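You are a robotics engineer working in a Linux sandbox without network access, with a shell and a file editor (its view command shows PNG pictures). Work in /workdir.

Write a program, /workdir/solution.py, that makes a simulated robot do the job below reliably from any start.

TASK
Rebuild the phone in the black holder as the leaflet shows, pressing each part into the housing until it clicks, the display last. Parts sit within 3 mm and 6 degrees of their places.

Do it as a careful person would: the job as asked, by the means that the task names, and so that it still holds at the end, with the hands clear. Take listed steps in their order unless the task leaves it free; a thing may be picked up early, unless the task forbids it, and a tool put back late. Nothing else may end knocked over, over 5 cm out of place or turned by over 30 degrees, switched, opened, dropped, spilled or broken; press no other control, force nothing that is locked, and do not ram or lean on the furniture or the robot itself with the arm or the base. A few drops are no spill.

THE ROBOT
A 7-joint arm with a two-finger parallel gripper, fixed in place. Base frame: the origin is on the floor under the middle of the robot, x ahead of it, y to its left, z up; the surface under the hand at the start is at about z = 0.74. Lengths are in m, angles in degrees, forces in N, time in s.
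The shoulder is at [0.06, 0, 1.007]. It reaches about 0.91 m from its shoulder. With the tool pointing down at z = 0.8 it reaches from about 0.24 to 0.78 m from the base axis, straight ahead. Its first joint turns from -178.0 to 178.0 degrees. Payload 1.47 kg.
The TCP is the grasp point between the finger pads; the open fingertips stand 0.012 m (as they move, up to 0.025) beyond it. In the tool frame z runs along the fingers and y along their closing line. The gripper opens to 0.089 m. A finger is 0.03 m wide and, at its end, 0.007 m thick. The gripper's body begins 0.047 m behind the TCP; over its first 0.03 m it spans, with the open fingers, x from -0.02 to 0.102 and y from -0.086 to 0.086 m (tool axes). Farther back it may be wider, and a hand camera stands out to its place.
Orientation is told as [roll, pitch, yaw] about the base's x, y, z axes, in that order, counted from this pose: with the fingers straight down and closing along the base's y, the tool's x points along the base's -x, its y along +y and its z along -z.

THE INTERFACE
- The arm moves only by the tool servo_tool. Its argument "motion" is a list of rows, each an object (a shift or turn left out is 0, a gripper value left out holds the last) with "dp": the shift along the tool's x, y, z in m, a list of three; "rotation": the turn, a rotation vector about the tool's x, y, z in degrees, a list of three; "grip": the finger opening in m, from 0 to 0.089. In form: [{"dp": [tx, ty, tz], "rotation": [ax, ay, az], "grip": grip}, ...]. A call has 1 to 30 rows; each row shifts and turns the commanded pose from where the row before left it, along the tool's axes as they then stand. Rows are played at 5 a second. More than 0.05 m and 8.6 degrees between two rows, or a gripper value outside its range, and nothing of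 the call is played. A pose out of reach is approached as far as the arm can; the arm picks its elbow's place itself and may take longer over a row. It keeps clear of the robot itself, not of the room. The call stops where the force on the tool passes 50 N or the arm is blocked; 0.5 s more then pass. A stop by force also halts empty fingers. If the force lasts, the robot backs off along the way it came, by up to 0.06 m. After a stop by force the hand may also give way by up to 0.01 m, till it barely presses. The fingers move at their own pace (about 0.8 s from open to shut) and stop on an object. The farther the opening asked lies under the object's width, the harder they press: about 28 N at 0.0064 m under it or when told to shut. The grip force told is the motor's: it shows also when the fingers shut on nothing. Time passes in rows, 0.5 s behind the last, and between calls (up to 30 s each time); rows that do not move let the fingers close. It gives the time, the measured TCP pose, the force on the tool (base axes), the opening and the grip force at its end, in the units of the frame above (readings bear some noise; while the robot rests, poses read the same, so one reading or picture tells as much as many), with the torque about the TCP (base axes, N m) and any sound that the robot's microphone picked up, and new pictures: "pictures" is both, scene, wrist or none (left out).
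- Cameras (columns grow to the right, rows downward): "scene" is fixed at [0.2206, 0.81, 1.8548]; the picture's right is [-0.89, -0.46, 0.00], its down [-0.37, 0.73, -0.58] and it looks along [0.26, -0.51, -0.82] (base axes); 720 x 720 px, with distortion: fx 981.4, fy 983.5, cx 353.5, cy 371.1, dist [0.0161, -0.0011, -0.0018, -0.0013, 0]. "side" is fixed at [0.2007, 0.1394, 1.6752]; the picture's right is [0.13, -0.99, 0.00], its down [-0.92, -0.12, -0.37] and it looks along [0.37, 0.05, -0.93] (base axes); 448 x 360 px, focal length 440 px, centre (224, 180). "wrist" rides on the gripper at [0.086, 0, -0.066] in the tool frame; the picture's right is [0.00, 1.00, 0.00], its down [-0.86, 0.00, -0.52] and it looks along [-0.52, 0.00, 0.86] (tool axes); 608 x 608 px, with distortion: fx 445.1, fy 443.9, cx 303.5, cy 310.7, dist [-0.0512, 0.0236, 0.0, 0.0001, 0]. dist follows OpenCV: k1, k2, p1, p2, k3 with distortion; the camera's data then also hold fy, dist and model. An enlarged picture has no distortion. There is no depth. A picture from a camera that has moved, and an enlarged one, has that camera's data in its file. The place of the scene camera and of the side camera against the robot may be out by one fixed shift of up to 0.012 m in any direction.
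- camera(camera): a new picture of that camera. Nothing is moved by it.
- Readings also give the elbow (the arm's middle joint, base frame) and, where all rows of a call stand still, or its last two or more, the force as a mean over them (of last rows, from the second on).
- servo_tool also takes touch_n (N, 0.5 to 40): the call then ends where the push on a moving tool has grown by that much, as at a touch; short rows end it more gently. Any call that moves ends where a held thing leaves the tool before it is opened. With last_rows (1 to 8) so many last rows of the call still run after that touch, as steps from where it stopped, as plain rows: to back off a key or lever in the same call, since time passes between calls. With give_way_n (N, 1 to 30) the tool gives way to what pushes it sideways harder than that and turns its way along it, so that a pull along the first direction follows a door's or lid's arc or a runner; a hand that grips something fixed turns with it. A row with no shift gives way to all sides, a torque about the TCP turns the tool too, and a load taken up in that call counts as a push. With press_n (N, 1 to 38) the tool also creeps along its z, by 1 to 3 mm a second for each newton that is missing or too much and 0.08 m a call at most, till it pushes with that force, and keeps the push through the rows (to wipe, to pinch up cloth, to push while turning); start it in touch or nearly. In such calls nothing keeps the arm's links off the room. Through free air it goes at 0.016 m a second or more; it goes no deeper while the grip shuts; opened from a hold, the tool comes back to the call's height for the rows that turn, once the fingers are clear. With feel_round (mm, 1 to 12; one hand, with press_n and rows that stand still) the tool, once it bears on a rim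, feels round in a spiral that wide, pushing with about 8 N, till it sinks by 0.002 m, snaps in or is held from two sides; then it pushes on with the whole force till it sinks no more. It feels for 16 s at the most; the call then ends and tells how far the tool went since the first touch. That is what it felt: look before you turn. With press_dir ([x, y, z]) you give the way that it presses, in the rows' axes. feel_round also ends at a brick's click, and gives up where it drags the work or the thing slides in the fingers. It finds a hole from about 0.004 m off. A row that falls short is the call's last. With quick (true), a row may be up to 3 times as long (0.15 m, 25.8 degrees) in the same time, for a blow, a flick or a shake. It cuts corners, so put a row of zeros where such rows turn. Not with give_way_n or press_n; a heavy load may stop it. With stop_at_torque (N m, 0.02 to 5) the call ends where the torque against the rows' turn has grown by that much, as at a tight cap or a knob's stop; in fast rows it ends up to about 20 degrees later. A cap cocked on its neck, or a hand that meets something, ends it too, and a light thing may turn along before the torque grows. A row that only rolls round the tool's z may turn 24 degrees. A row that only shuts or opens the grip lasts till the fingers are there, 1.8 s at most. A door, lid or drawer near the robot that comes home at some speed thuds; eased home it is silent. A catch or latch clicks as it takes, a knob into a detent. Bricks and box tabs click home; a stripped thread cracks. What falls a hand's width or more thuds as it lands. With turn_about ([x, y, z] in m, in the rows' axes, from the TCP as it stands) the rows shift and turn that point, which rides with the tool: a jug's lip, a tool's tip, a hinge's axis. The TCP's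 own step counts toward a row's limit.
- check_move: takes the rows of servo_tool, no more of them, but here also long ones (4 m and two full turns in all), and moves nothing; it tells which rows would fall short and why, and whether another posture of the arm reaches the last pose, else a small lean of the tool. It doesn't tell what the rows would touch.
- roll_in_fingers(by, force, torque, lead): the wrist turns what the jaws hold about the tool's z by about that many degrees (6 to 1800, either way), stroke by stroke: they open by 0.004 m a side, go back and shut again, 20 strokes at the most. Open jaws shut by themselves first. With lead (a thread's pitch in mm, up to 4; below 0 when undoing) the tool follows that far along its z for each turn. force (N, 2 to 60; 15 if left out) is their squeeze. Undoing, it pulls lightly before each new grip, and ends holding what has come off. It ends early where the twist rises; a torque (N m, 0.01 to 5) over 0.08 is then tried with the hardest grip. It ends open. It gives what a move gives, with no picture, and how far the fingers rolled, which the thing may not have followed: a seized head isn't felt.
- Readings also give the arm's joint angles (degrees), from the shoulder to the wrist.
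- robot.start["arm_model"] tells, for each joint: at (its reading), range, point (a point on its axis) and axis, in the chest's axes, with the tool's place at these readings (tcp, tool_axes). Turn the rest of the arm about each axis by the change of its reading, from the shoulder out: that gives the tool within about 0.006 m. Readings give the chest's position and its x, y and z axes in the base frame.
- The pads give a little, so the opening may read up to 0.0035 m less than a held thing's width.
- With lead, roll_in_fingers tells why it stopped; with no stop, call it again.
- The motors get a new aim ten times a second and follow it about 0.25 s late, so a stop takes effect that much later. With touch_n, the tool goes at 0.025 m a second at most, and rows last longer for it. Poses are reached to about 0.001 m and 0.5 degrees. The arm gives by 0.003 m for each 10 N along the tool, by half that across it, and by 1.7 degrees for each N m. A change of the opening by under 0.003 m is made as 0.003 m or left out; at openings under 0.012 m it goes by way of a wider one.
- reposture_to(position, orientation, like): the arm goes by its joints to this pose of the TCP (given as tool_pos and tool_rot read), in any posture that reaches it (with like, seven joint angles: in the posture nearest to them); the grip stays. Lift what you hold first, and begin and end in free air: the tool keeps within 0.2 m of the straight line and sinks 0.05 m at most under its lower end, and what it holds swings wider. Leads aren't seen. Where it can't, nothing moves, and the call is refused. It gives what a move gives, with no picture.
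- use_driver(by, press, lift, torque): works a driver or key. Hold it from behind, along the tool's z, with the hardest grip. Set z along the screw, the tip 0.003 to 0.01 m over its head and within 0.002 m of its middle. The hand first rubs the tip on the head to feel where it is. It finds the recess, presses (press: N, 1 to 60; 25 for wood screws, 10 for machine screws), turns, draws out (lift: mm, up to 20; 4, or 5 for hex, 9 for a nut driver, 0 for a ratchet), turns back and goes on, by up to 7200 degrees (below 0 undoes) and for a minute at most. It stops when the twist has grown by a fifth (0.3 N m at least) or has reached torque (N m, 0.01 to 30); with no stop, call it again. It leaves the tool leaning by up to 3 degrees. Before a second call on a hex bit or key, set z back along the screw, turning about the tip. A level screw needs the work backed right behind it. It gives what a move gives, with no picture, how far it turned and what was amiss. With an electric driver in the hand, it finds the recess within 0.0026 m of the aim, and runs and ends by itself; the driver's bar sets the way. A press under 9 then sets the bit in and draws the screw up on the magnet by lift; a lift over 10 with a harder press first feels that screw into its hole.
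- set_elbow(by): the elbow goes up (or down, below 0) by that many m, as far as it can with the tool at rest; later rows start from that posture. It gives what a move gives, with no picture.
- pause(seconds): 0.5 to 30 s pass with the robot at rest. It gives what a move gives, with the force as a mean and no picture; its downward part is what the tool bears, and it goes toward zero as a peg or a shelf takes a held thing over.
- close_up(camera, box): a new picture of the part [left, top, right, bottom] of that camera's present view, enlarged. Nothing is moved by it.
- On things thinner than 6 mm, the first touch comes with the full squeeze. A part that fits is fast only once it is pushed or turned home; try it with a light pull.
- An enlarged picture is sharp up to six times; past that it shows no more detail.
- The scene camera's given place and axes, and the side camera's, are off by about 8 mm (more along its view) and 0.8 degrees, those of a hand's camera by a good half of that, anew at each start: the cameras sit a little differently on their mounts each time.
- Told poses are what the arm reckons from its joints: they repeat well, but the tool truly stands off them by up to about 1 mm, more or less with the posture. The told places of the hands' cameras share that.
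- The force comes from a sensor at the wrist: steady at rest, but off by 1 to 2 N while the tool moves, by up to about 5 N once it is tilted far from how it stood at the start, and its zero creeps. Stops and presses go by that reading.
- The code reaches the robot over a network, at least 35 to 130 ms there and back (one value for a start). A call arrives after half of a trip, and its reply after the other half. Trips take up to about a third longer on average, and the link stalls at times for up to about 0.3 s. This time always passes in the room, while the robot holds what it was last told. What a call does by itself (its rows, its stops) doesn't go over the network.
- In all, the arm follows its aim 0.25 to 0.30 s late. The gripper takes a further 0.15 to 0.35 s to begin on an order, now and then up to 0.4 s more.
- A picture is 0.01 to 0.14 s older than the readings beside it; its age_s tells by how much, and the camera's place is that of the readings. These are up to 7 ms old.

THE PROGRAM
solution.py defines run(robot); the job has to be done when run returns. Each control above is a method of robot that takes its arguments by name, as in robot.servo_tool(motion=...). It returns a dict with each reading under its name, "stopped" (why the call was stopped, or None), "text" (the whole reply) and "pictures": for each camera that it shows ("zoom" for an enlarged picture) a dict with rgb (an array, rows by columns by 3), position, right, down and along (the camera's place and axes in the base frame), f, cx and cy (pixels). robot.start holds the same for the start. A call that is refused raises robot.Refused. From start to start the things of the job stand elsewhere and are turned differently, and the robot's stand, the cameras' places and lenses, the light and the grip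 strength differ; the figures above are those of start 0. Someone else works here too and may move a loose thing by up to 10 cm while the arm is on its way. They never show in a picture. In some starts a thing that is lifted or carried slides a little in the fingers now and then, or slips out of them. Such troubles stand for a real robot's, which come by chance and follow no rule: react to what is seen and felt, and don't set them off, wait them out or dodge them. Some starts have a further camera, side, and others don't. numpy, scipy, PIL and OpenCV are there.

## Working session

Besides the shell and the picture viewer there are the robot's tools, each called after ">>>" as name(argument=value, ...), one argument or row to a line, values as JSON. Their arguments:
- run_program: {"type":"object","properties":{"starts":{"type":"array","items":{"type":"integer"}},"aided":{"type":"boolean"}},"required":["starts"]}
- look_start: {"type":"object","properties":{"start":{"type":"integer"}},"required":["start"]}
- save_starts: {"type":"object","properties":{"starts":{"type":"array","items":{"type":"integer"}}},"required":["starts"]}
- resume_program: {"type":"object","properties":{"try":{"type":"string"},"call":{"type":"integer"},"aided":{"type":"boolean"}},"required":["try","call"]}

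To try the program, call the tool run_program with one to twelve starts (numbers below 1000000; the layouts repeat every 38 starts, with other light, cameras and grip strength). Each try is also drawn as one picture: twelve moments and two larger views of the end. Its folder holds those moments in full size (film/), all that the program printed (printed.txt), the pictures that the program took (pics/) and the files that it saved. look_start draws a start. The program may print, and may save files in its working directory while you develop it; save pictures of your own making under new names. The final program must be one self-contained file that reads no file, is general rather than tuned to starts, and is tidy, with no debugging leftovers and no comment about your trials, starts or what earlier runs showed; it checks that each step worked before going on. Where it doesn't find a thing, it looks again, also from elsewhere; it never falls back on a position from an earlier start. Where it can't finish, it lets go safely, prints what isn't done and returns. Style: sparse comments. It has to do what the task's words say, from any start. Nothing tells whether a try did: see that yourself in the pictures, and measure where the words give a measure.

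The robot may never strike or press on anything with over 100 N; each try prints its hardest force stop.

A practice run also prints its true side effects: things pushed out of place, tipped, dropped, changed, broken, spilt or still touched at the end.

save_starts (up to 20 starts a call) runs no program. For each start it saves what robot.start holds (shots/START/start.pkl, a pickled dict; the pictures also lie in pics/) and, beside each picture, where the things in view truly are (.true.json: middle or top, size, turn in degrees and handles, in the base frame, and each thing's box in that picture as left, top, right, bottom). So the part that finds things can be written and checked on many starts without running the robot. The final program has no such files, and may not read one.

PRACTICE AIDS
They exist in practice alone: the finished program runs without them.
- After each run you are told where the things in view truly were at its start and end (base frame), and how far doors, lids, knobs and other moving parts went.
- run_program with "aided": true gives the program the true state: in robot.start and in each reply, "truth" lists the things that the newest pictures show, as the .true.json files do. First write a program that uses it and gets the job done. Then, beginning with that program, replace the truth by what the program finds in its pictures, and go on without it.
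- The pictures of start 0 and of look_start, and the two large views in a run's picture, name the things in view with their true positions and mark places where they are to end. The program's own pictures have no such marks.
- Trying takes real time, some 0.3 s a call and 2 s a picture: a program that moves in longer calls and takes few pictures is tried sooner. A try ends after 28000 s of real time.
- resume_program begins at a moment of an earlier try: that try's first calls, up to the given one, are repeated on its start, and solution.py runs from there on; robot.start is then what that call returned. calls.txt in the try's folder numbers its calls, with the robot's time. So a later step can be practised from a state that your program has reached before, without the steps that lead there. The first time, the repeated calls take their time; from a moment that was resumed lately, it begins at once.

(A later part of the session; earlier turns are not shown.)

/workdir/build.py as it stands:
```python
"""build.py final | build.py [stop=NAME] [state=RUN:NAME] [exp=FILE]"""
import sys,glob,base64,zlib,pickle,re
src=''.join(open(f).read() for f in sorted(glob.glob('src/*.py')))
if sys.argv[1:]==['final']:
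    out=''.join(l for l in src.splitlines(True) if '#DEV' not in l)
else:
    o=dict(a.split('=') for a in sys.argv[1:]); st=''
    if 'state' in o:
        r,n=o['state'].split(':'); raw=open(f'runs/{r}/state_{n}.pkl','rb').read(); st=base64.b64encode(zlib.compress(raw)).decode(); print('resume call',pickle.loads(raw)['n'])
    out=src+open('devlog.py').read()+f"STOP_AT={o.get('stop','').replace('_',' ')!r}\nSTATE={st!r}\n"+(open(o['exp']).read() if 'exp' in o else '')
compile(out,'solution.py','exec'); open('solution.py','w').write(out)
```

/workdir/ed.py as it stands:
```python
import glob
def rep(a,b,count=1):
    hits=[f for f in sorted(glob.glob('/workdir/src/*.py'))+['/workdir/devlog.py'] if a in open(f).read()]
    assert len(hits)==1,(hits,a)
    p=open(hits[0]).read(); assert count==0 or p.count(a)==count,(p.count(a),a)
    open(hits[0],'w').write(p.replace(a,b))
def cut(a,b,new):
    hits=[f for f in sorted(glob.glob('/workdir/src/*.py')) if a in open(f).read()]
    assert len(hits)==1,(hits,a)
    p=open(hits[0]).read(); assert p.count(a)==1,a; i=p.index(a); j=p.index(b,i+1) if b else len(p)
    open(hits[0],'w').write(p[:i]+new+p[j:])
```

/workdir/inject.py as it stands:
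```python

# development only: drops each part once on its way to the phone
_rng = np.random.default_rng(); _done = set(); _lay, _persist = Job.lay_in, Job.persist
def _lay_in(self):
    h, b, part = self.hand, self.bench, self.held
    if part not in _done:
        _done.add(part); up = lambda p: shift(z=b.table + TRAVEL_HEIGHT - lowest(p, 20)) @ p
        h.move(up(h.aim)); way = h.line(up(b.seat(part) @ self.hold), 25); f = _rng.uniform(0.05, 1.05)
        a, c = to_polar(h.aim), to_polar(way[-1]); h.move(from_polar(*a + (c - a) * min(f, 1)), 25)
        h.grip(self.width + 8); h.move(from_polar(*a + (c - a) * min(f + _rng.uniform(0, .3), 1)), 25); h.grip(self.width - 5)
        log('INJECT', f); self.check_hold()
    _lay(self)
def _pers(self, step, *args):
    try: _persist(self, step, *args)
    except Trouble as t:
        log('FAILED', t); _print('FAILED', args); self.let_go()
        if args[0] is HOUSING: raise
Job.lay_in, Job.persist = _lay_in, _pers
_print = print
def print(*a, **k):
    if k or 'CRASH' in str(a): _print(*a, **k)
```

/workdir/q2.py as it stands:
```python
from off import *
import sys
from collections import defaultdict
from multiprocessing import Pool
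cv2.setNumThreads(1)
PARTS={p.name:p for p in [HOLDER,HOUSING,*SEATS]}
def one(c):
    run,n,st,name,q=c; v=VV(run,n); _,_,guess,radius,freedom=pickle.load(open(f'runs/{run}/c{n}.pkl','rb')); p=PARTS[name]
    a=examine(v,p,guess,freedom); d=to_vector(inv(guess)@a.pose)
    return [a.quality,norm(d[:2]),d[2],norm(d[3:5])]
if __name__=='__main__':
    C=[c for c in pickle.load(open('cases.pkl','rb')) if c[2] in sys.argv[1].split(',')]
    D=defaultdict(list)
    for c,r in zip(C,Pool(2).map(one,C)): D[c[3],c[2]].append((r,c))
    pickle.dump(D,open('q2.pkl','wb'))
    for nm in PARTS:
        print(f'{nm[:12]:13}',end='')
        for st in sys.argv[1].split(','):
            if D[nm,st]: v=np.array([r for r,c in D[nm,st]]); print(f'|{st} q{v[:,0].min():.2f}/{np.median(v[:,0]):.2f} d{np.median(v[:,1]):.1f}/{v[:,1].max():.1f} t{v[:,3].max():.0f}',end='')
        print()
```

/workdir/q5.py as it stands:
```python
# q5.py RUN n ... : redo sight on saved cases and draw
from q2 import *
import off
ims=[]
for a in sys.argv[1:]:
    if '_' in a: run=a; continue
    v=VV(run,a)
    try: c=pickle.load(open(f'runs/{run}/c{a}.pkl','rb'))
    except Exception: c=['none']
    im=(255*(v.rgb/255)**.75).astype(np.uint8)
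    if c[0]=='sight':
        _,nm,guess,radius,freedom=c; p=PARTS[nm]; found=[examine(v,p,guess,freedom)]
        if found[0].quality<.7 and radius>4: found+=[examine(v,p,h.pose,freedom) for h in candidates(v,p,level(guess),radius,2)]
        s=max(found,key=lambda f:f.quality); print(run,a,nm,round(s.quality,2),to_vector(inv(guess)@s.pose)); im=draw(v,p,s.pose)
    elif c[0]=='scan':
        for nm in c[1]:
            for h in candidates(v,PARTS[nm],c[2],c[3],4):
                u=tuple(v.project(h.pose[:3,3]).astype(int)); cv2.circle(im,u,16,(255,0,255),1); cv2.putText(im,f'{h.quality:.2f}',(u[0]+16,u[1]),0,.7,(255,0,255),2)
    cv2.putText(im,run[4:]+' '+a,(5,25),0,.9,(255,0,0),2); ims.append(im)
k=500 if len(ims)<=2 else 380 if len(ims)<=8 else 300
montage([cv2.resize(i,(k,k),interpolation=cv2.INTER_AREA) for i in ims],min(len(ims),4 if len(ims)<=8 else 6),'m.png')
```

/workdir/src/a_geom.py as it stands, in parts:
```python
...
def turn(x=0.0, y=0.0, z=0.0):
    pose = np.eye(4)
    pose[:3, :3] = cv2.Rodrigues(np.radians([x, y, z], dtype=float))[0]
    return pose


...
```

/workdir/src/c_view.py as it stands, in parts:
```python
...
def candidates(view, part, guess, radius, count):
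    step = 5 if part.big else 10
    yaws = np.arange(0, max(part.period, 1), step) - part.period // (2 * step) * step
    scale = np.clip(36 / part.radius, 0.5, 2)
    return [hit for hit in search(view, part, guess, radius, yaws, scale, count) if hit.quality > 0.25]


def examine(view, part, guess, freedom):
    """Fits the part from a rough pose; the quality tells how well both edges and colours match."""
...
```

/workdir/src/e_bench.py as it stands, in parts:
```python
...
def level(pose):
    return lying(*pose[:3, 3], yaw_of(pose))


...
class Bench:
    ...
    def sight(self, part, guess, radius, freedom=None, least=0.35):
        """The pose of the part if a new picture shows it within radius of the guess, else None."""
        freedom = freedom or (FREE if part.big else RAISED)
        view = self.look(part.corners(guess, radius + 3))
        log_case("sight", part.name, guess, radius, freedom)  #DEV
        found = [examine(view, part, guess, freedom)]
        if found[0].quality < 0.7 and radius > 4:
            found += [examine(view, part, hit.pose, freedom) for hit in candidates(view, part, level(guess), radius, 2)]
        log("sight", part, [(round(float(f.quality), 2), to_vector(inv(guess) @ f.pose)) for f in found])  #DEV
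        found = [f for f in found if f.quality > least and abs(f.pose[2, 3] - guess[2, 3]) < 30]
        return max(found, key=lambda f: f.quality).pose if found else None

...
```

View /workdir/m.png

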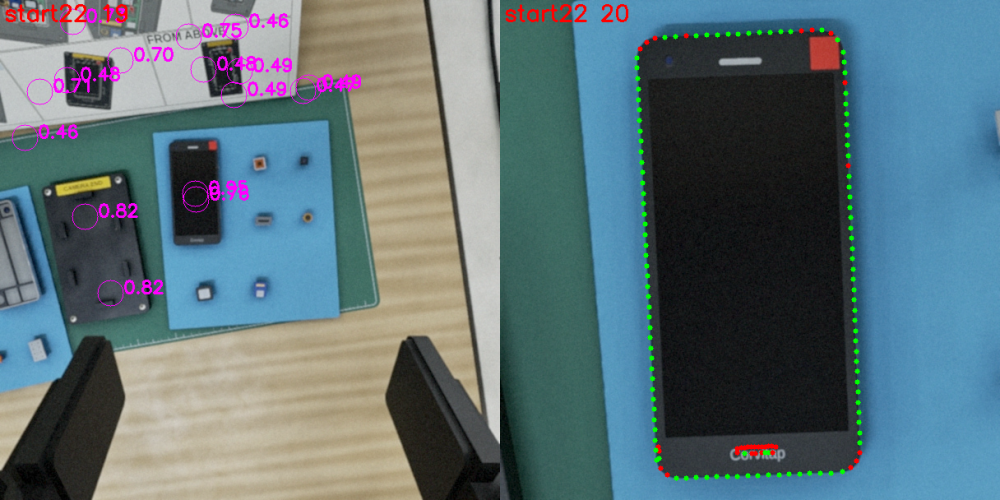

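```bash
cd /workdir && cat > e1.py <<'EOF'
from ed import *
rep('''scale = np.clip(36 / part.radius, 0.5, 2)''','''scale = np.clip(36 / part.radius, 0.6, 2)''')
rep('''            found += [examine(view, part, hit.pose, freedom) for hit in candidates(view, part, level(guess), radius, 2)]
''','''            others = [hit.pose for hit in candidates(view, part, level(guess), radius, 2)]
            found += [examine(view, part, pose, freedom) for pose in others + [found[0].pose @ turn(z=180)] * part.big]
''')
EOF
python e1.py; python q5.py 023_start22 20 022_start8 144 022_start11 34; python build.py exp=inject.py
```

```text
023_start22 20 display 0.9 [   1.05    0.14   -2.06   -1.77    0.56 -177.62]
022_start8 144 display 0.23 [  1.86   4.83  -1.27  -4.62 -14.13 -16.69]
022_start11 34 housing 0.94 [-0.16 -0.15  8.58 -0.08 -0.02  0.09]
```

>>> run_program(
  starts=[4,0,1,5],
)

```text
start 4: the program ran to its end; ended at 25 s after 16 calls; force stops 0; side effects: none; picture: runs/025_start4/film.png
truly, at the start (base frame, m): phone housing middle [0.647, 0.33, 0.755], turned -72.0 degrees; main board middle [0.609, 0.481, 0.754], turned -72.0 degrees; flat battery middle [0.731, 0.545, 0.742], turned -159.0 degrees; main camera middle [0.549, -0.039, 0.754], turned -116.0 degrees; earpiece middle [0.49, -0.002, 0.754], turned -126.0 degrees; selfie camera middle [0.52, -0.086, 0.754], turned -127.0 degrees; loudspeaker middle [0.46, 0.111, 0.754], turned -117.0 degrees; charging module middle [0.423, 0.052, 0.754], turned -128.0 degrees; vibration motor middle [0.46, -0.048, 0.754], turned -122.0 degrees; shield can middle [0.53, 0.286, 0.753], turned -70.0 degrees; display link middle [0.515, 0.339, 0.753], turned -79.0 degrees; link cover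 middle [0.499, 0.391, 0.752], turned -71.0 degrees; motor bracket middle [0.483, 0.449, 0.752], turned -78.0 degrees; display panel middle [0.567, 0.046, 0.752], turned -124.0 degrees; large parts board middle [0.583, 0.39, 0.746], turned -74.0 degrees; small parts board middle [0.496, 0.018, 0.746], turned -122.0 degrees
truly, at the end (base frame, m): phone housing middle [0.647, 0.33, 0.755], turned -72.0 degrees; main board middle [0.609, 0.481, 0.754], turned -72.0 degrees; flat battery middle [0.731, 0.545, 0.742], turned -159.0 degrees; main camera middle [0.549, -0.039, 0.754], turned -116.0 degrees; earpiece middle [0.49, -0.002, 0.754], turned -126.0 degrees; selfie camera middle [0.52, -0.086, 0.754], turned -127.0 degrees; loudspeaker middle [0.46, 0.111, 0.754], turned -117.0 degrees; charging module middle [0.423, 0.052, 0.754], turned -128.0 degrees; vibration motor middle [0.46, -0.048, 0.754], turned -122.0 degrees; shield can middle [0.53, 0.286, 0.753], turned -70.0 degrees; display link middle [0.515, 0.339, 0.753], turned -79.0 degrees; link cover middle [0.499, 0.391, 0.752], turned -71.0 degrees; motor bracket middle [0.483, 0.449, 0.752], turned -78.0 degrees; display panel middle [0.567, 0.046, 0.752], turned -124.0 degrees; large parts board middle [0.583, 0.39, 0.746], turned -74.0 degrees; small parts board middle [0.496, 0.018, 0.746], turned -122.0 degrees
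CRASH                                           ~~~~~~~~~~~~~~~~~~~~~~~~~~~~~~^~~~~~~~~~
TypeError: can't multiply sequence by non-int of type 'numpy.bool'

start 0: the program ran to its end; ended at 25 s after 16 calls; force stops 0; side effects: none; picture: runs/025_start0/film.png
truly, at the start (base frame, m): phone housing middle [0.67, 0.32, 0.755], turned -88.0 degrees; main board middle [0.675, 0.475, 0.754], turned -88.0 degrees; flat battery middle [0.436, 0.208, 0.742], turned -168.0 degrees; main camera middle [0.665, -0.041, 0.754], turned -79.0 degrees; earpiece middle [0.595, -0.047, 0.754], turned -89.0 degrees; selfie camera middle [0.67, -0.095, 0.754], turned -90.0 degrees; loudspeaker middle [0.503, 0.025, 0.754], turned -80.0 degrees; charging module middle [0.51, -0.044, 0.754], turned -91.0 degrees; vibration motor middle [0.6, -0.102, 0.754], turned -85.0 degrees; shield can middle [0.545, 0.31, 0.753], turned -86.0 degrees; display link middle [0.545, 0.365, 0.753], turned -95.0 degrees; link cover middle [0.545, 0.42, 0.752], turned -87.0 degrees; motor bracket middle [0.545, 0.48, 0.752], turned -94.0 degrees; display panel middle [0.628, 0.038, 0.752], turned -87.0 degrees; green wide plug middle [0.432, -0.363, 0.744], turned -90.0 degrees; small parts board middle [0.588, -0.027, 0.746], turned -85.0 degrees
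truly, at the end (base frame, m): phone housing middle [0.67, 0.32, 0.755], turned -88.0 degrees; main board middle [0.675, 0.475, 0.754], turned -88.0 degrees; flat battery middle [0.436, 0.208, 0.742], turned -168.0 degrees; main camera middle [0.665, -0.041, 0.754], turned -79.0 degrees; earpiece middle [0.595, -0.047, 0.754], turned -89.0 degrees; selfie camera middle [0.67, -0.095, 0.754], turned -90.0 degrees; loudspeaker middle [0.503, 0.025, 0.754], turned -80.0 degrees; charging module middle [0.51, -0.044, 0.754], turned -91.0 degrees; vibration motor middle [0.6, -0.102, 0.754], turned -85.0 degrees; shield can middle [0.545, 0.31, 0.753], turned -86.0 degrees; display link middle [0.545, 0.365, 0.753], turned -95.0 degrees; link cover middle [0.545, 0.42, 0.752], turned -87.0 degrees; motor bracket middle [0.545, 0.48, 0.752], turned -94.0 degrees; display panel middle [0.628, 0.038, 0.752], turned -87.0 degrees; large parts board middle [0.625, 0.395, 0.746], turned -90.0 degrees; small parts board middle [0.588, -0.027, 0.746], turned -85.0 degrees
CRASH                                           ~~~~~~~~~~~~~~~~~~~~~~~~~~~~~~^~~~~~~~~~
TypeError: can't multiply sequence by non-int of type 'numpy.bool'

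start 1: the program ran to its end; ended at 24 s after 16 calls; force stops 0; side effects: none; picture: runs/025_start1/film.png
truly, at the start (base frame, m): phone housing middle [0.463, -0.533, 0.755], turned -156.0 degrees; main board middle [0.609, -0.479, 0.754], turned -156.0 degrees; flat battery middle [0.582, -0.526, 0.752], turned 55.0 degrees; main camera middle [0.037, -0.645, 0.754], turned -167.0 degrees; earpiece middle [0.028, -0.576, 0.754], turned -177.0 degrees; selfie camera middle [-0.017, -0.652, 0.754], turned -178.0 degrees; loudspeaker middle [0.097, -0.481, 0.754], turned -168.0 degrees; charging module middle [0.028, -0.49, 0.754], turned -179.0 degrees; vibration motor middle [-0.026, -0.583, 0.754], turned -173.0 degrees; shield can middle [0.407, -0.421, 0.753], turned -154.0 degrees; display link middle [0.458, -0.4, 0.753], turned -163.0 degrees; link cover middle [0.509, -0.38, 0.752], turned -155.0 degrees; motor bracket middle [0.565, -0.357, 0.752], turned -162.0 degrees; display panel middle [0.115, -0.605, 0.752], turned -175.0 degrees; large parts board middle [0.516, -0.463, 0.746], turned -158.0 degrees; small parts board middle [0.048, -0.568, 0.746], turned -173.0 degrees
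truly, at the end (base frame, m): phone housing middle [0.463, -0.533, 0.755], turned -156.0 degrees; main board middle [0.609, -0.479, 0.754], turned -156.0 degrees; flat battery middle [0.582, -0.526, 0.752], turned 55.0 degrees; main camera middle [0.037, -0.645, 0.754], turned -167.0 degrees; earpiece middle [0.028, -0.576, 0.754], turned -177.0 degrees; selfie camera middle [-0.017, -0.652, 0.754], turned -178.0 degrees; loudspeaker middle [0.097, -0.481, 0.754], turned -168.0 degrees; charging module middle [0.028, -0.49, 0.754], turned -179.0 degrees; vibration motor middle [-0.026, -0.583, 0.754], turned -173.0 degrees; shield can middle [0.407, -0.421, 0.753], turned -154.0 degrees; display link middle [0.458, -0.4, 0.753], turned -163.0 degrees; link cover middle [0.509, -0.38, 0.752], turned -155.0 degrees; motor bracket middle [0.565, -0.357, 0.752], turned -162.0 degrees; display panel middle [0.115, -0.605, 0.752], turned -175.0 degrees; large parts board middle [0.516, -0.463, 0.746], turned -158.0 degrees; small parts board middle [0.048, -0.568, 0.746], turned -173.0 degrees
CRASH                                           ~~~~~~~~~~~~~~~~~~~~~~~~~~~~~~^~~~~~~~~~
TypeError: can't multiply sequence by non-int of type 'numpy.bool'

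start 5: the program ran to its end; ended at 25 s after 16 calls; force stops 0; side effects: none; picture: runs/025_start5/film.png
truly, at the start (base frame, m): phone housing middle [0.288, -0.617, 0.755], turned -179.0 degrees; main board middle [0.443, -0.626, 0.754], turned -179.0 degrees; flat battery middle [0.253, -0.297, 0.742], turned 77.0 degrees; main camera middle [-0.011, -0.645, 0.754], turned -159.0 degrees; earpiece middle [-0.029, -0.577, 0.754], turned -169.0 degrees; selfie camera middle [-0.064, -0.659, 0.754], turned -170.0 degrees; loudspeaker middle [0.026, -0.474, 0.754], turned -160.0 degrees; charging module middle [-0.042, -0.492, 0.754], turned -171.0 degrees; vibration motor middle [-0.082, -0.591, 0.754], turned -165.0 degrees; shield can middle [0.282, -0.492, 0.753], turned -177.0 degrees; display link middle [0.337, -0.493, 0.753], turned 174.0 degrees; link cover middle [0.391, -0.495, 0.752], turned -179.0 degrees; motor bracket middle [0.451, -0.496, 0.752], turned 175.0 degrees; display panel middle [0.061, -0.594, 0.752], turned -167.0 degrees; large parts board middle [0.365, -0.574, 0.746], turned 179.0 degrees; small parts board middle [-0.011, -0.567, 0.746], turned -165.0 degrees
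truly, at the end (base frame, m): phone housing middle [0.288, -0.617, 0.755], turned -179.0 degrees; main board middle [0.443, -0.626, 0.754], turned -179.0 degrees; flat battery middle [0.253, -0.297, 0.742], turned 77.0 degrees; main camera middle [-0.011, -0.645, 0.754], turned -159.0 degrees; earpiece middle [-0.029, -0.577, 0.754], turned -169.0 degrees; selfie camera middle [-0.064, -0.659, 0.754], turned -170.0 degrees; loudspeaker middle [0.026, -0.474, 0.754], turned -160.0 degrees; charging module middle [-0.042, -0.492, 0.754], turned -171.0 degrees; vibration motor middle [-0.082, -0.591, 0.754], turned -165.0 degrees; shield can middle [0.282, -0.492, 0.753], turned -177.0 degrees; display link middle [0.337, -0.493, 0.753], turned 174.0 degrees; link cover middle [0.391, -0.495, 0.752], turned -179.0 degrees; motor bracket middle [0.451, -0.496, 0.752], turned 175.0 degrees; display panel middle [0.061, -0.594, 0.752], turned -167.0 degrees; large parts board middle [0.365, -0.574, 0.746], turned 179.0 degrees; small parts board middle [-0.011, -0.567, 0.746], turned -165.0 degrees
CRASH                                           ~~~~~~~~~~~~~~~~~~~~~~~~~~~~~~^~~~~~~~~~
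TypeError: can't multiply sequence by non-int of type 'numpy.bool'
```

```bash
cd /workdir && ls && wc -l src/*.py && cat src/a_geom.py src/b_parts.py
```

```text
an.py
an4.py
ba.py
base0.py
build.py
cal0.py
cal1.py
cases.pkl
dev.py
devlog.py
e1.py
ed.py
exp.py
fit0.py
fit1.py
fit2.py
fit3.py
inject.py
lg.py
lib_dev.py
m.png
m2.png
mm.py
mv.py
off.py
p1.py
pics
q1.py
q2.pkl
q2.py
q3.py
q4.py
q5.py
rect0.py
runs
shots
solution.py
src
src_old
st1.py
start0
t1.py
t2.py
t3.py
t4.py
t5.py
t6.py
t7.py
t8.py
tr.py
truthtab.py
v1.py
v2.py
v3.py
v4.py
v5.py
v6.py
x1.py
   82 src/a_geom.py
  124 src/b_parts.py
  224 src/c_view.py
  159 src/d_hand.py
  303 src/e_bench.py
  364 src/f_job.py
 1256 total
"""Rebuilds the phone in its holder. Lengths are in mm, angles in degrees, poses are 4x4 matrices."""
import copy
import itertools
from collections import namedtuple

import cv2
import numpy as np
from scipy.optimize import least_squares
from scipy.spatial.transform import Rotation


class Trouble(Exception):
    """A step did not work."""


# ---------------------------------------------------------------- geometry

def shift(x=0.0, y=0.0, z=0.0):
    pose = np.eye(4)
    pose[:3, 3] = x, y, z
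    return pose


def turn(x=0.0, y=0.0, z=0.0):
    pose = np.eye(4)
    pose[:3, :3] = cv2.Rodrigues(np.radians([x, y, z], dtype=float))[0]
    return pose


def from_vector(v):
    return shift(*v[:3]) @ turn(*v[3:6])


def to_vector(pose):
    return np.r_[pose[:3, 3], Rotation.from_matrix(pose[:3, :3]).as_rotvec(degrees=True)]


def inv(pose):
    out = np.eye(4)
    out[:3, :3] = pose[:3, :3].T
    out[:3, 3] = -pose[:3, 3] @ pose[:3, :3]
    return out


def apply(pose, points):
    return np.asarray(points, float) @ pose[:3, :3].T + pose[:3, 3]


def norm(v):
    return np.linalg.norm(v, axis=-1)


def wrap(angle, period=360.0):
    return (angle + period / 2) % period - period / 2


def heading(v):
    return np.degrees(np.arctan2(v[1], v[0]))


def yaw_of(pose):
    return heading(pose[:2, 0])


def tilt_of(pose):
    return np.degrees(np.arccos(min(1.0, abs(pose[2, 2]))))


def lying(x, y, z, yaw):
    return shift(x, y, z) @ turn(z=yaw)


def gap(a, b):
    """Distance and angle between two poses."""
    v = to_vector(inv(a) @ b)
    return norm(v[:3]), norm(v[3:])


def lattice(*axes):
    return np.stack(np.meshgrid(*axes, indexing="ij"), -1).reshape(-1, len(axes)).astype(float)


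# ---------------------------------------------------------------- the parts

COLOURS = {
    "black": (30, 30, 32), "grey": (95, 95, 105), "silver": (160, 160, 162), "gold": (190, 150, 35),
    "orange": (175, 85, 15), "green": (15, 85, 40), "navy": (25, 55, 135), "red": (190, 35, 30),
}
# Hue, its spread and the least saturation.
HUES = {"gold": (48, 12, 0.5), "orange": (26, 12, 0.6), "green": (145, 20, 0.55), "navy": (230, 11, 0.45),
        "red": (2, 12, 0.5), "blue": (203, 11, 0.36)}

# A rounded rectangle on a part's top at height z; a pocket also has the height of its rim.
Mark = namedtuple("Mark", "colour x y w h r z rim", defaults=(None,))


def outline(x, y, w, h, r, step):
    """Points and outward normals along a rounded rectangle."""
    points, normals = [], []
    for k in range(4):
        n = np.array([np.cos(k * np.pi / 2), np.sin(k * np.pi / 2)]).round()
        t = np.array([-n[1], n[0]])
        out, half = abs(n) @ [w / 2, h / 2], abs(t) @ [w / 2, h / 2] - r
        count = int(round(2 * half / step))
        for s in (np.arange(count) + 0.5) / max(count, 1) * 2 - 1:
            points.append(n * out + t * half * s)
            normals.append(n)
        count = int(round(r * np.pi / 2 / step))
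        for a in (np.arange(count) + 0.5) / max(count, 1) * np.pi / 2:
            normals.append(n * np.cos(a) + t * np.sin(a))
            points.append(n * (out - r) + t * half + r * normals[-1])
    return np.array(points) + [x, y], np.array(normals)


def outside_by(points, x, y, w, h, r):
    """Signed distance of points from a rounded rectangle."""
    q = abs(points[..., :2] - [x, y]) - [w / 2 - r, h / 2 - r]
    return norm(np.maximum(q, 0)) + np.minimum(q.max(-1), 0) - r


class Part:
    """A part's look. Its frame lies in the middle of its underside, y toward the phone's camera end."""

    def __init__(self, name, size, colour, marks, period=360, use_outline=False):
        self.name, self.colour, self.period = name, colour, period
        self.w, self.h, self.thick, self.r = size
        self.marks = [Mark(*m) for m in marks]
        self.radius = np.hypot(self.w, self.h) / 2
        self.big, self.thin = self.radius > 30, self.thick < 3
        rows = []
        for i, m in enumerate(self.marks):
            points, normals = outline(*m[1:6], min((m.w + m.h) / 14, 2.0))
            under = [u.colour for u in self.marks[:i] if outside_by(np.array(m[1:3]), *u[1:6]) < 0]
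            contrast = np.subtract(COLOURS[(under or [colour])[-1]], COLOURS[m.colour])
            rows += [[*p, *n, m.rim or m.z, m.z, *contrast / norm(contrast), i] for p, n in zip(points, normals)]
        if use_outline:
            points, normals = outline(0, 0, self.w, self.h, self.r, min((self.w + self.h) / 30, 3.0))
            rows += [[*p, *n, 0.4, self.thick - (0.4 if self.big else 0.12), 0, 0, 0, -1] for p, n in zip(points, normals)]
        # x, y, normal, height seen from outside and from inside, colour step going out, mark number
        self.edges = np.array(rows)

    def __repr__(self):
        return self.name

    def corners(self, pose, margin=0.0):
        x, y = self.w / 2 + margin, self.h / 2 + margin
        return apply(pose, lattice([-x, x], [-y, y], [0, self.thick]))


HOLDER = Part("holder", (103.3, 175.2, 14.4, 5.8), "black", [
    ("gold", 0, 80, 66.2, 12.2, 0.6, 14),
    *[("silver", x, y, 7.2, 7.2, 3.6, 15.1) for x in (-44, 44) for y in (-80, 80)],
    *[("black", x, y, 2.4, 2.4, 1.2, 16) for x in (-44, 44) for y in (-80, 80)]], use_outline=True)
HOUSING = Part("housing", (60, 128, 5.2, 6), "black", [
    ("silver", 0, 0, 60, 128, 6.1, 5.2), ("black", 0, 0, 56.6, 124.6, 4.4, 5.2),
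    ("silver", -11.3, 2.5, 32.66, 82.66, 0.6, 1.2, 3.1), ("silver", 17.7, 2.5, 19.66, 82.66, 0.6, 1.2, 3.1),
    ("silver", -20.5, 55, 10.66, 10.66, 0.6, 1.2, 3.1), ("silver", -1, 55, 20.66, 10.66, 0.6, 1.2, 3.1),
    ("silver", 19.5, 53.5, 14.66, 14.66, 0.6, 1.2, 3.1), ("silver", -21, -51.5, 11.6, 11.6, 5.8, 1.2, 3.1),
    ("silver", -4, -51.5, 16.66, 18.66, 0.6, 1.2, 3.1), ("silver", 17, -51.5, 20.66, 18.66, 0.6, 1.2, 3.1),
    ("black", 19.5, 53.5, 8.9, 8.9, 4.45, 1.2)])
BOARD = Part("main board", (19, 82, 2.4, 1), "green", [
    ("silver", 0, -33, 13, 11, 0.4, 2.6), ("black", 0, -14, 11, 7, 0.3, 2.5), ("black", 0, -3, 11, 11, 0.3, 2.5),
    ("black", 0, 11.5, 9, 6, 0.3, 2.5), ("black", 0, 28, 12, 5, 0.3, 2.45), ("gold", 0, 28, 10, 1.5, 0.3, 2.45),
    ("gold", 0, 19.75, 5, 4, 1.4, 4.2), ("gold", 0, 36.25, 5, 4, 1.4, 4.2)], use_outline=True)
BATTERY = Part("battery", (32, 82, 4.6, 1.5), "black", [
    ("gold", 0, -36, 30, 8, 0.4, 4.65), ("silver", 0, 5, 13.1, 21.1, 0.4, 4.65)], use_outline=True)
SELFIE = Part("selfie camera", (10, 10, 4.6, 1), "black", [], 90, use_outline=True)
EARPIECE = Part("earpiece", (20, 10, 4.6, 1.5), "grey", [("black", 0, 0, 14, 3.5, 1.7, 4.7)], 180)
CAMERA = Part("main camera", (14, 14, 4.8, 1.5), "silver", [
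    ("orange", 0, 0, 11, 11, 0.3, 4.9), ("black", 0, 0, 5, 5, 0.3, 4.9)], 90)
MOTOR = Part("vibration motor", (11, 11, 4.2, 5.5), "gold", [("black", 0, 0, 7.3, 7.3, 3.65, 4.3)], 0)
CHARGER = Part("charging module", (16, 18, 4.2, 1), "navy", [
    ("gold", 0, 5.5, 10, 2, 0.3, 4.3), ("silver", 0, -5.2, 8.4, 7.6, 0.8, 4.3)])
SPEAKER = Part("loudspeaker", (20, 18, 4.6, 1.8), "black", [("silver", 0, 0, 13, 11, 1.8, 4.7)], 180)
LINK = Part("display link", (15, 9, 2, 0.8), "orange", [("gold", 0, 0, 11, 5, 0.3, 2.1)], 180)
SHIELD = Part("shield can", (16, 26, 2.6, 1), "silver", [
    ("black", x, y, 1.2, 1.2, 0.6, 2.7) for x in (-4, 4) for y in (-9, -3, 3, 9)], 180)
BRACKET = Part("motor bracket", (32, 12, 0.8, 1.6), "silver", [
    ("black", x, 0, 2.2, 2.2, 1.1, 0.9) for x in (-13.5, 13.5)], 180, use_outline=True)
COVER = Part("link cover", (17, 23, 0.8, 1.6), "silver", [
    ("black", 0, y, 2.2, 2.2, 1.1, 0.9) for y in (-9, 9)], 180, use_outline=True)
DISPLAY = Part("display", (60, 128, 4.6, 7), "black", [
    ("red", 25, 58, 8, 9, 0.4, 4.7), ("silver", 0, 56.5, 12, 1.8, 0.9, 4.7)], use_outline=True)

# The leaflet's order, with each part's place in the housing.
SEATS = {
    BOARD: (17.7, 2.5, 1.2), BATTERY: (-11.3, 2.5, 1.2),
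    SELFIE: (-20.5, 55, 1.2), EARPIECE: (-1, 55, 1.2), CAMERA: (19.5, 53.5, 1.2),
    MOTOR: (-21, -51.5, 1.2), CHARGER: (-4, -51.5, 1.2), SPEAKER: (17, -51.5, 1.2),
    LINK: (17.7, 30.5, 3.6), SHIELD: (17.7, -5.5, 3.6),
    BRACKET: (-11, -51.5, 5.4), COVER: (17.7, 30.5, 5.6),
    DISPLAY: (0, 0, 5.2),
}


def assembly(parts):
    """The look of the housing with these parts in it."""
    whole = copy.copy(HOUSING)
    for part in parts:
        x, y, z = SEATS[part]
        bare = outside_by(whole.edges, x, y, part.w, part.h, part.r) > 1.2
        marks = part.edges[part.edges[:, 9] >= 0] + [x, y, 0, 0, z, z, 0, 0, 0, 0]
        whole.edges = np.r_[whole.edges[bare], marks]
    return whole
```

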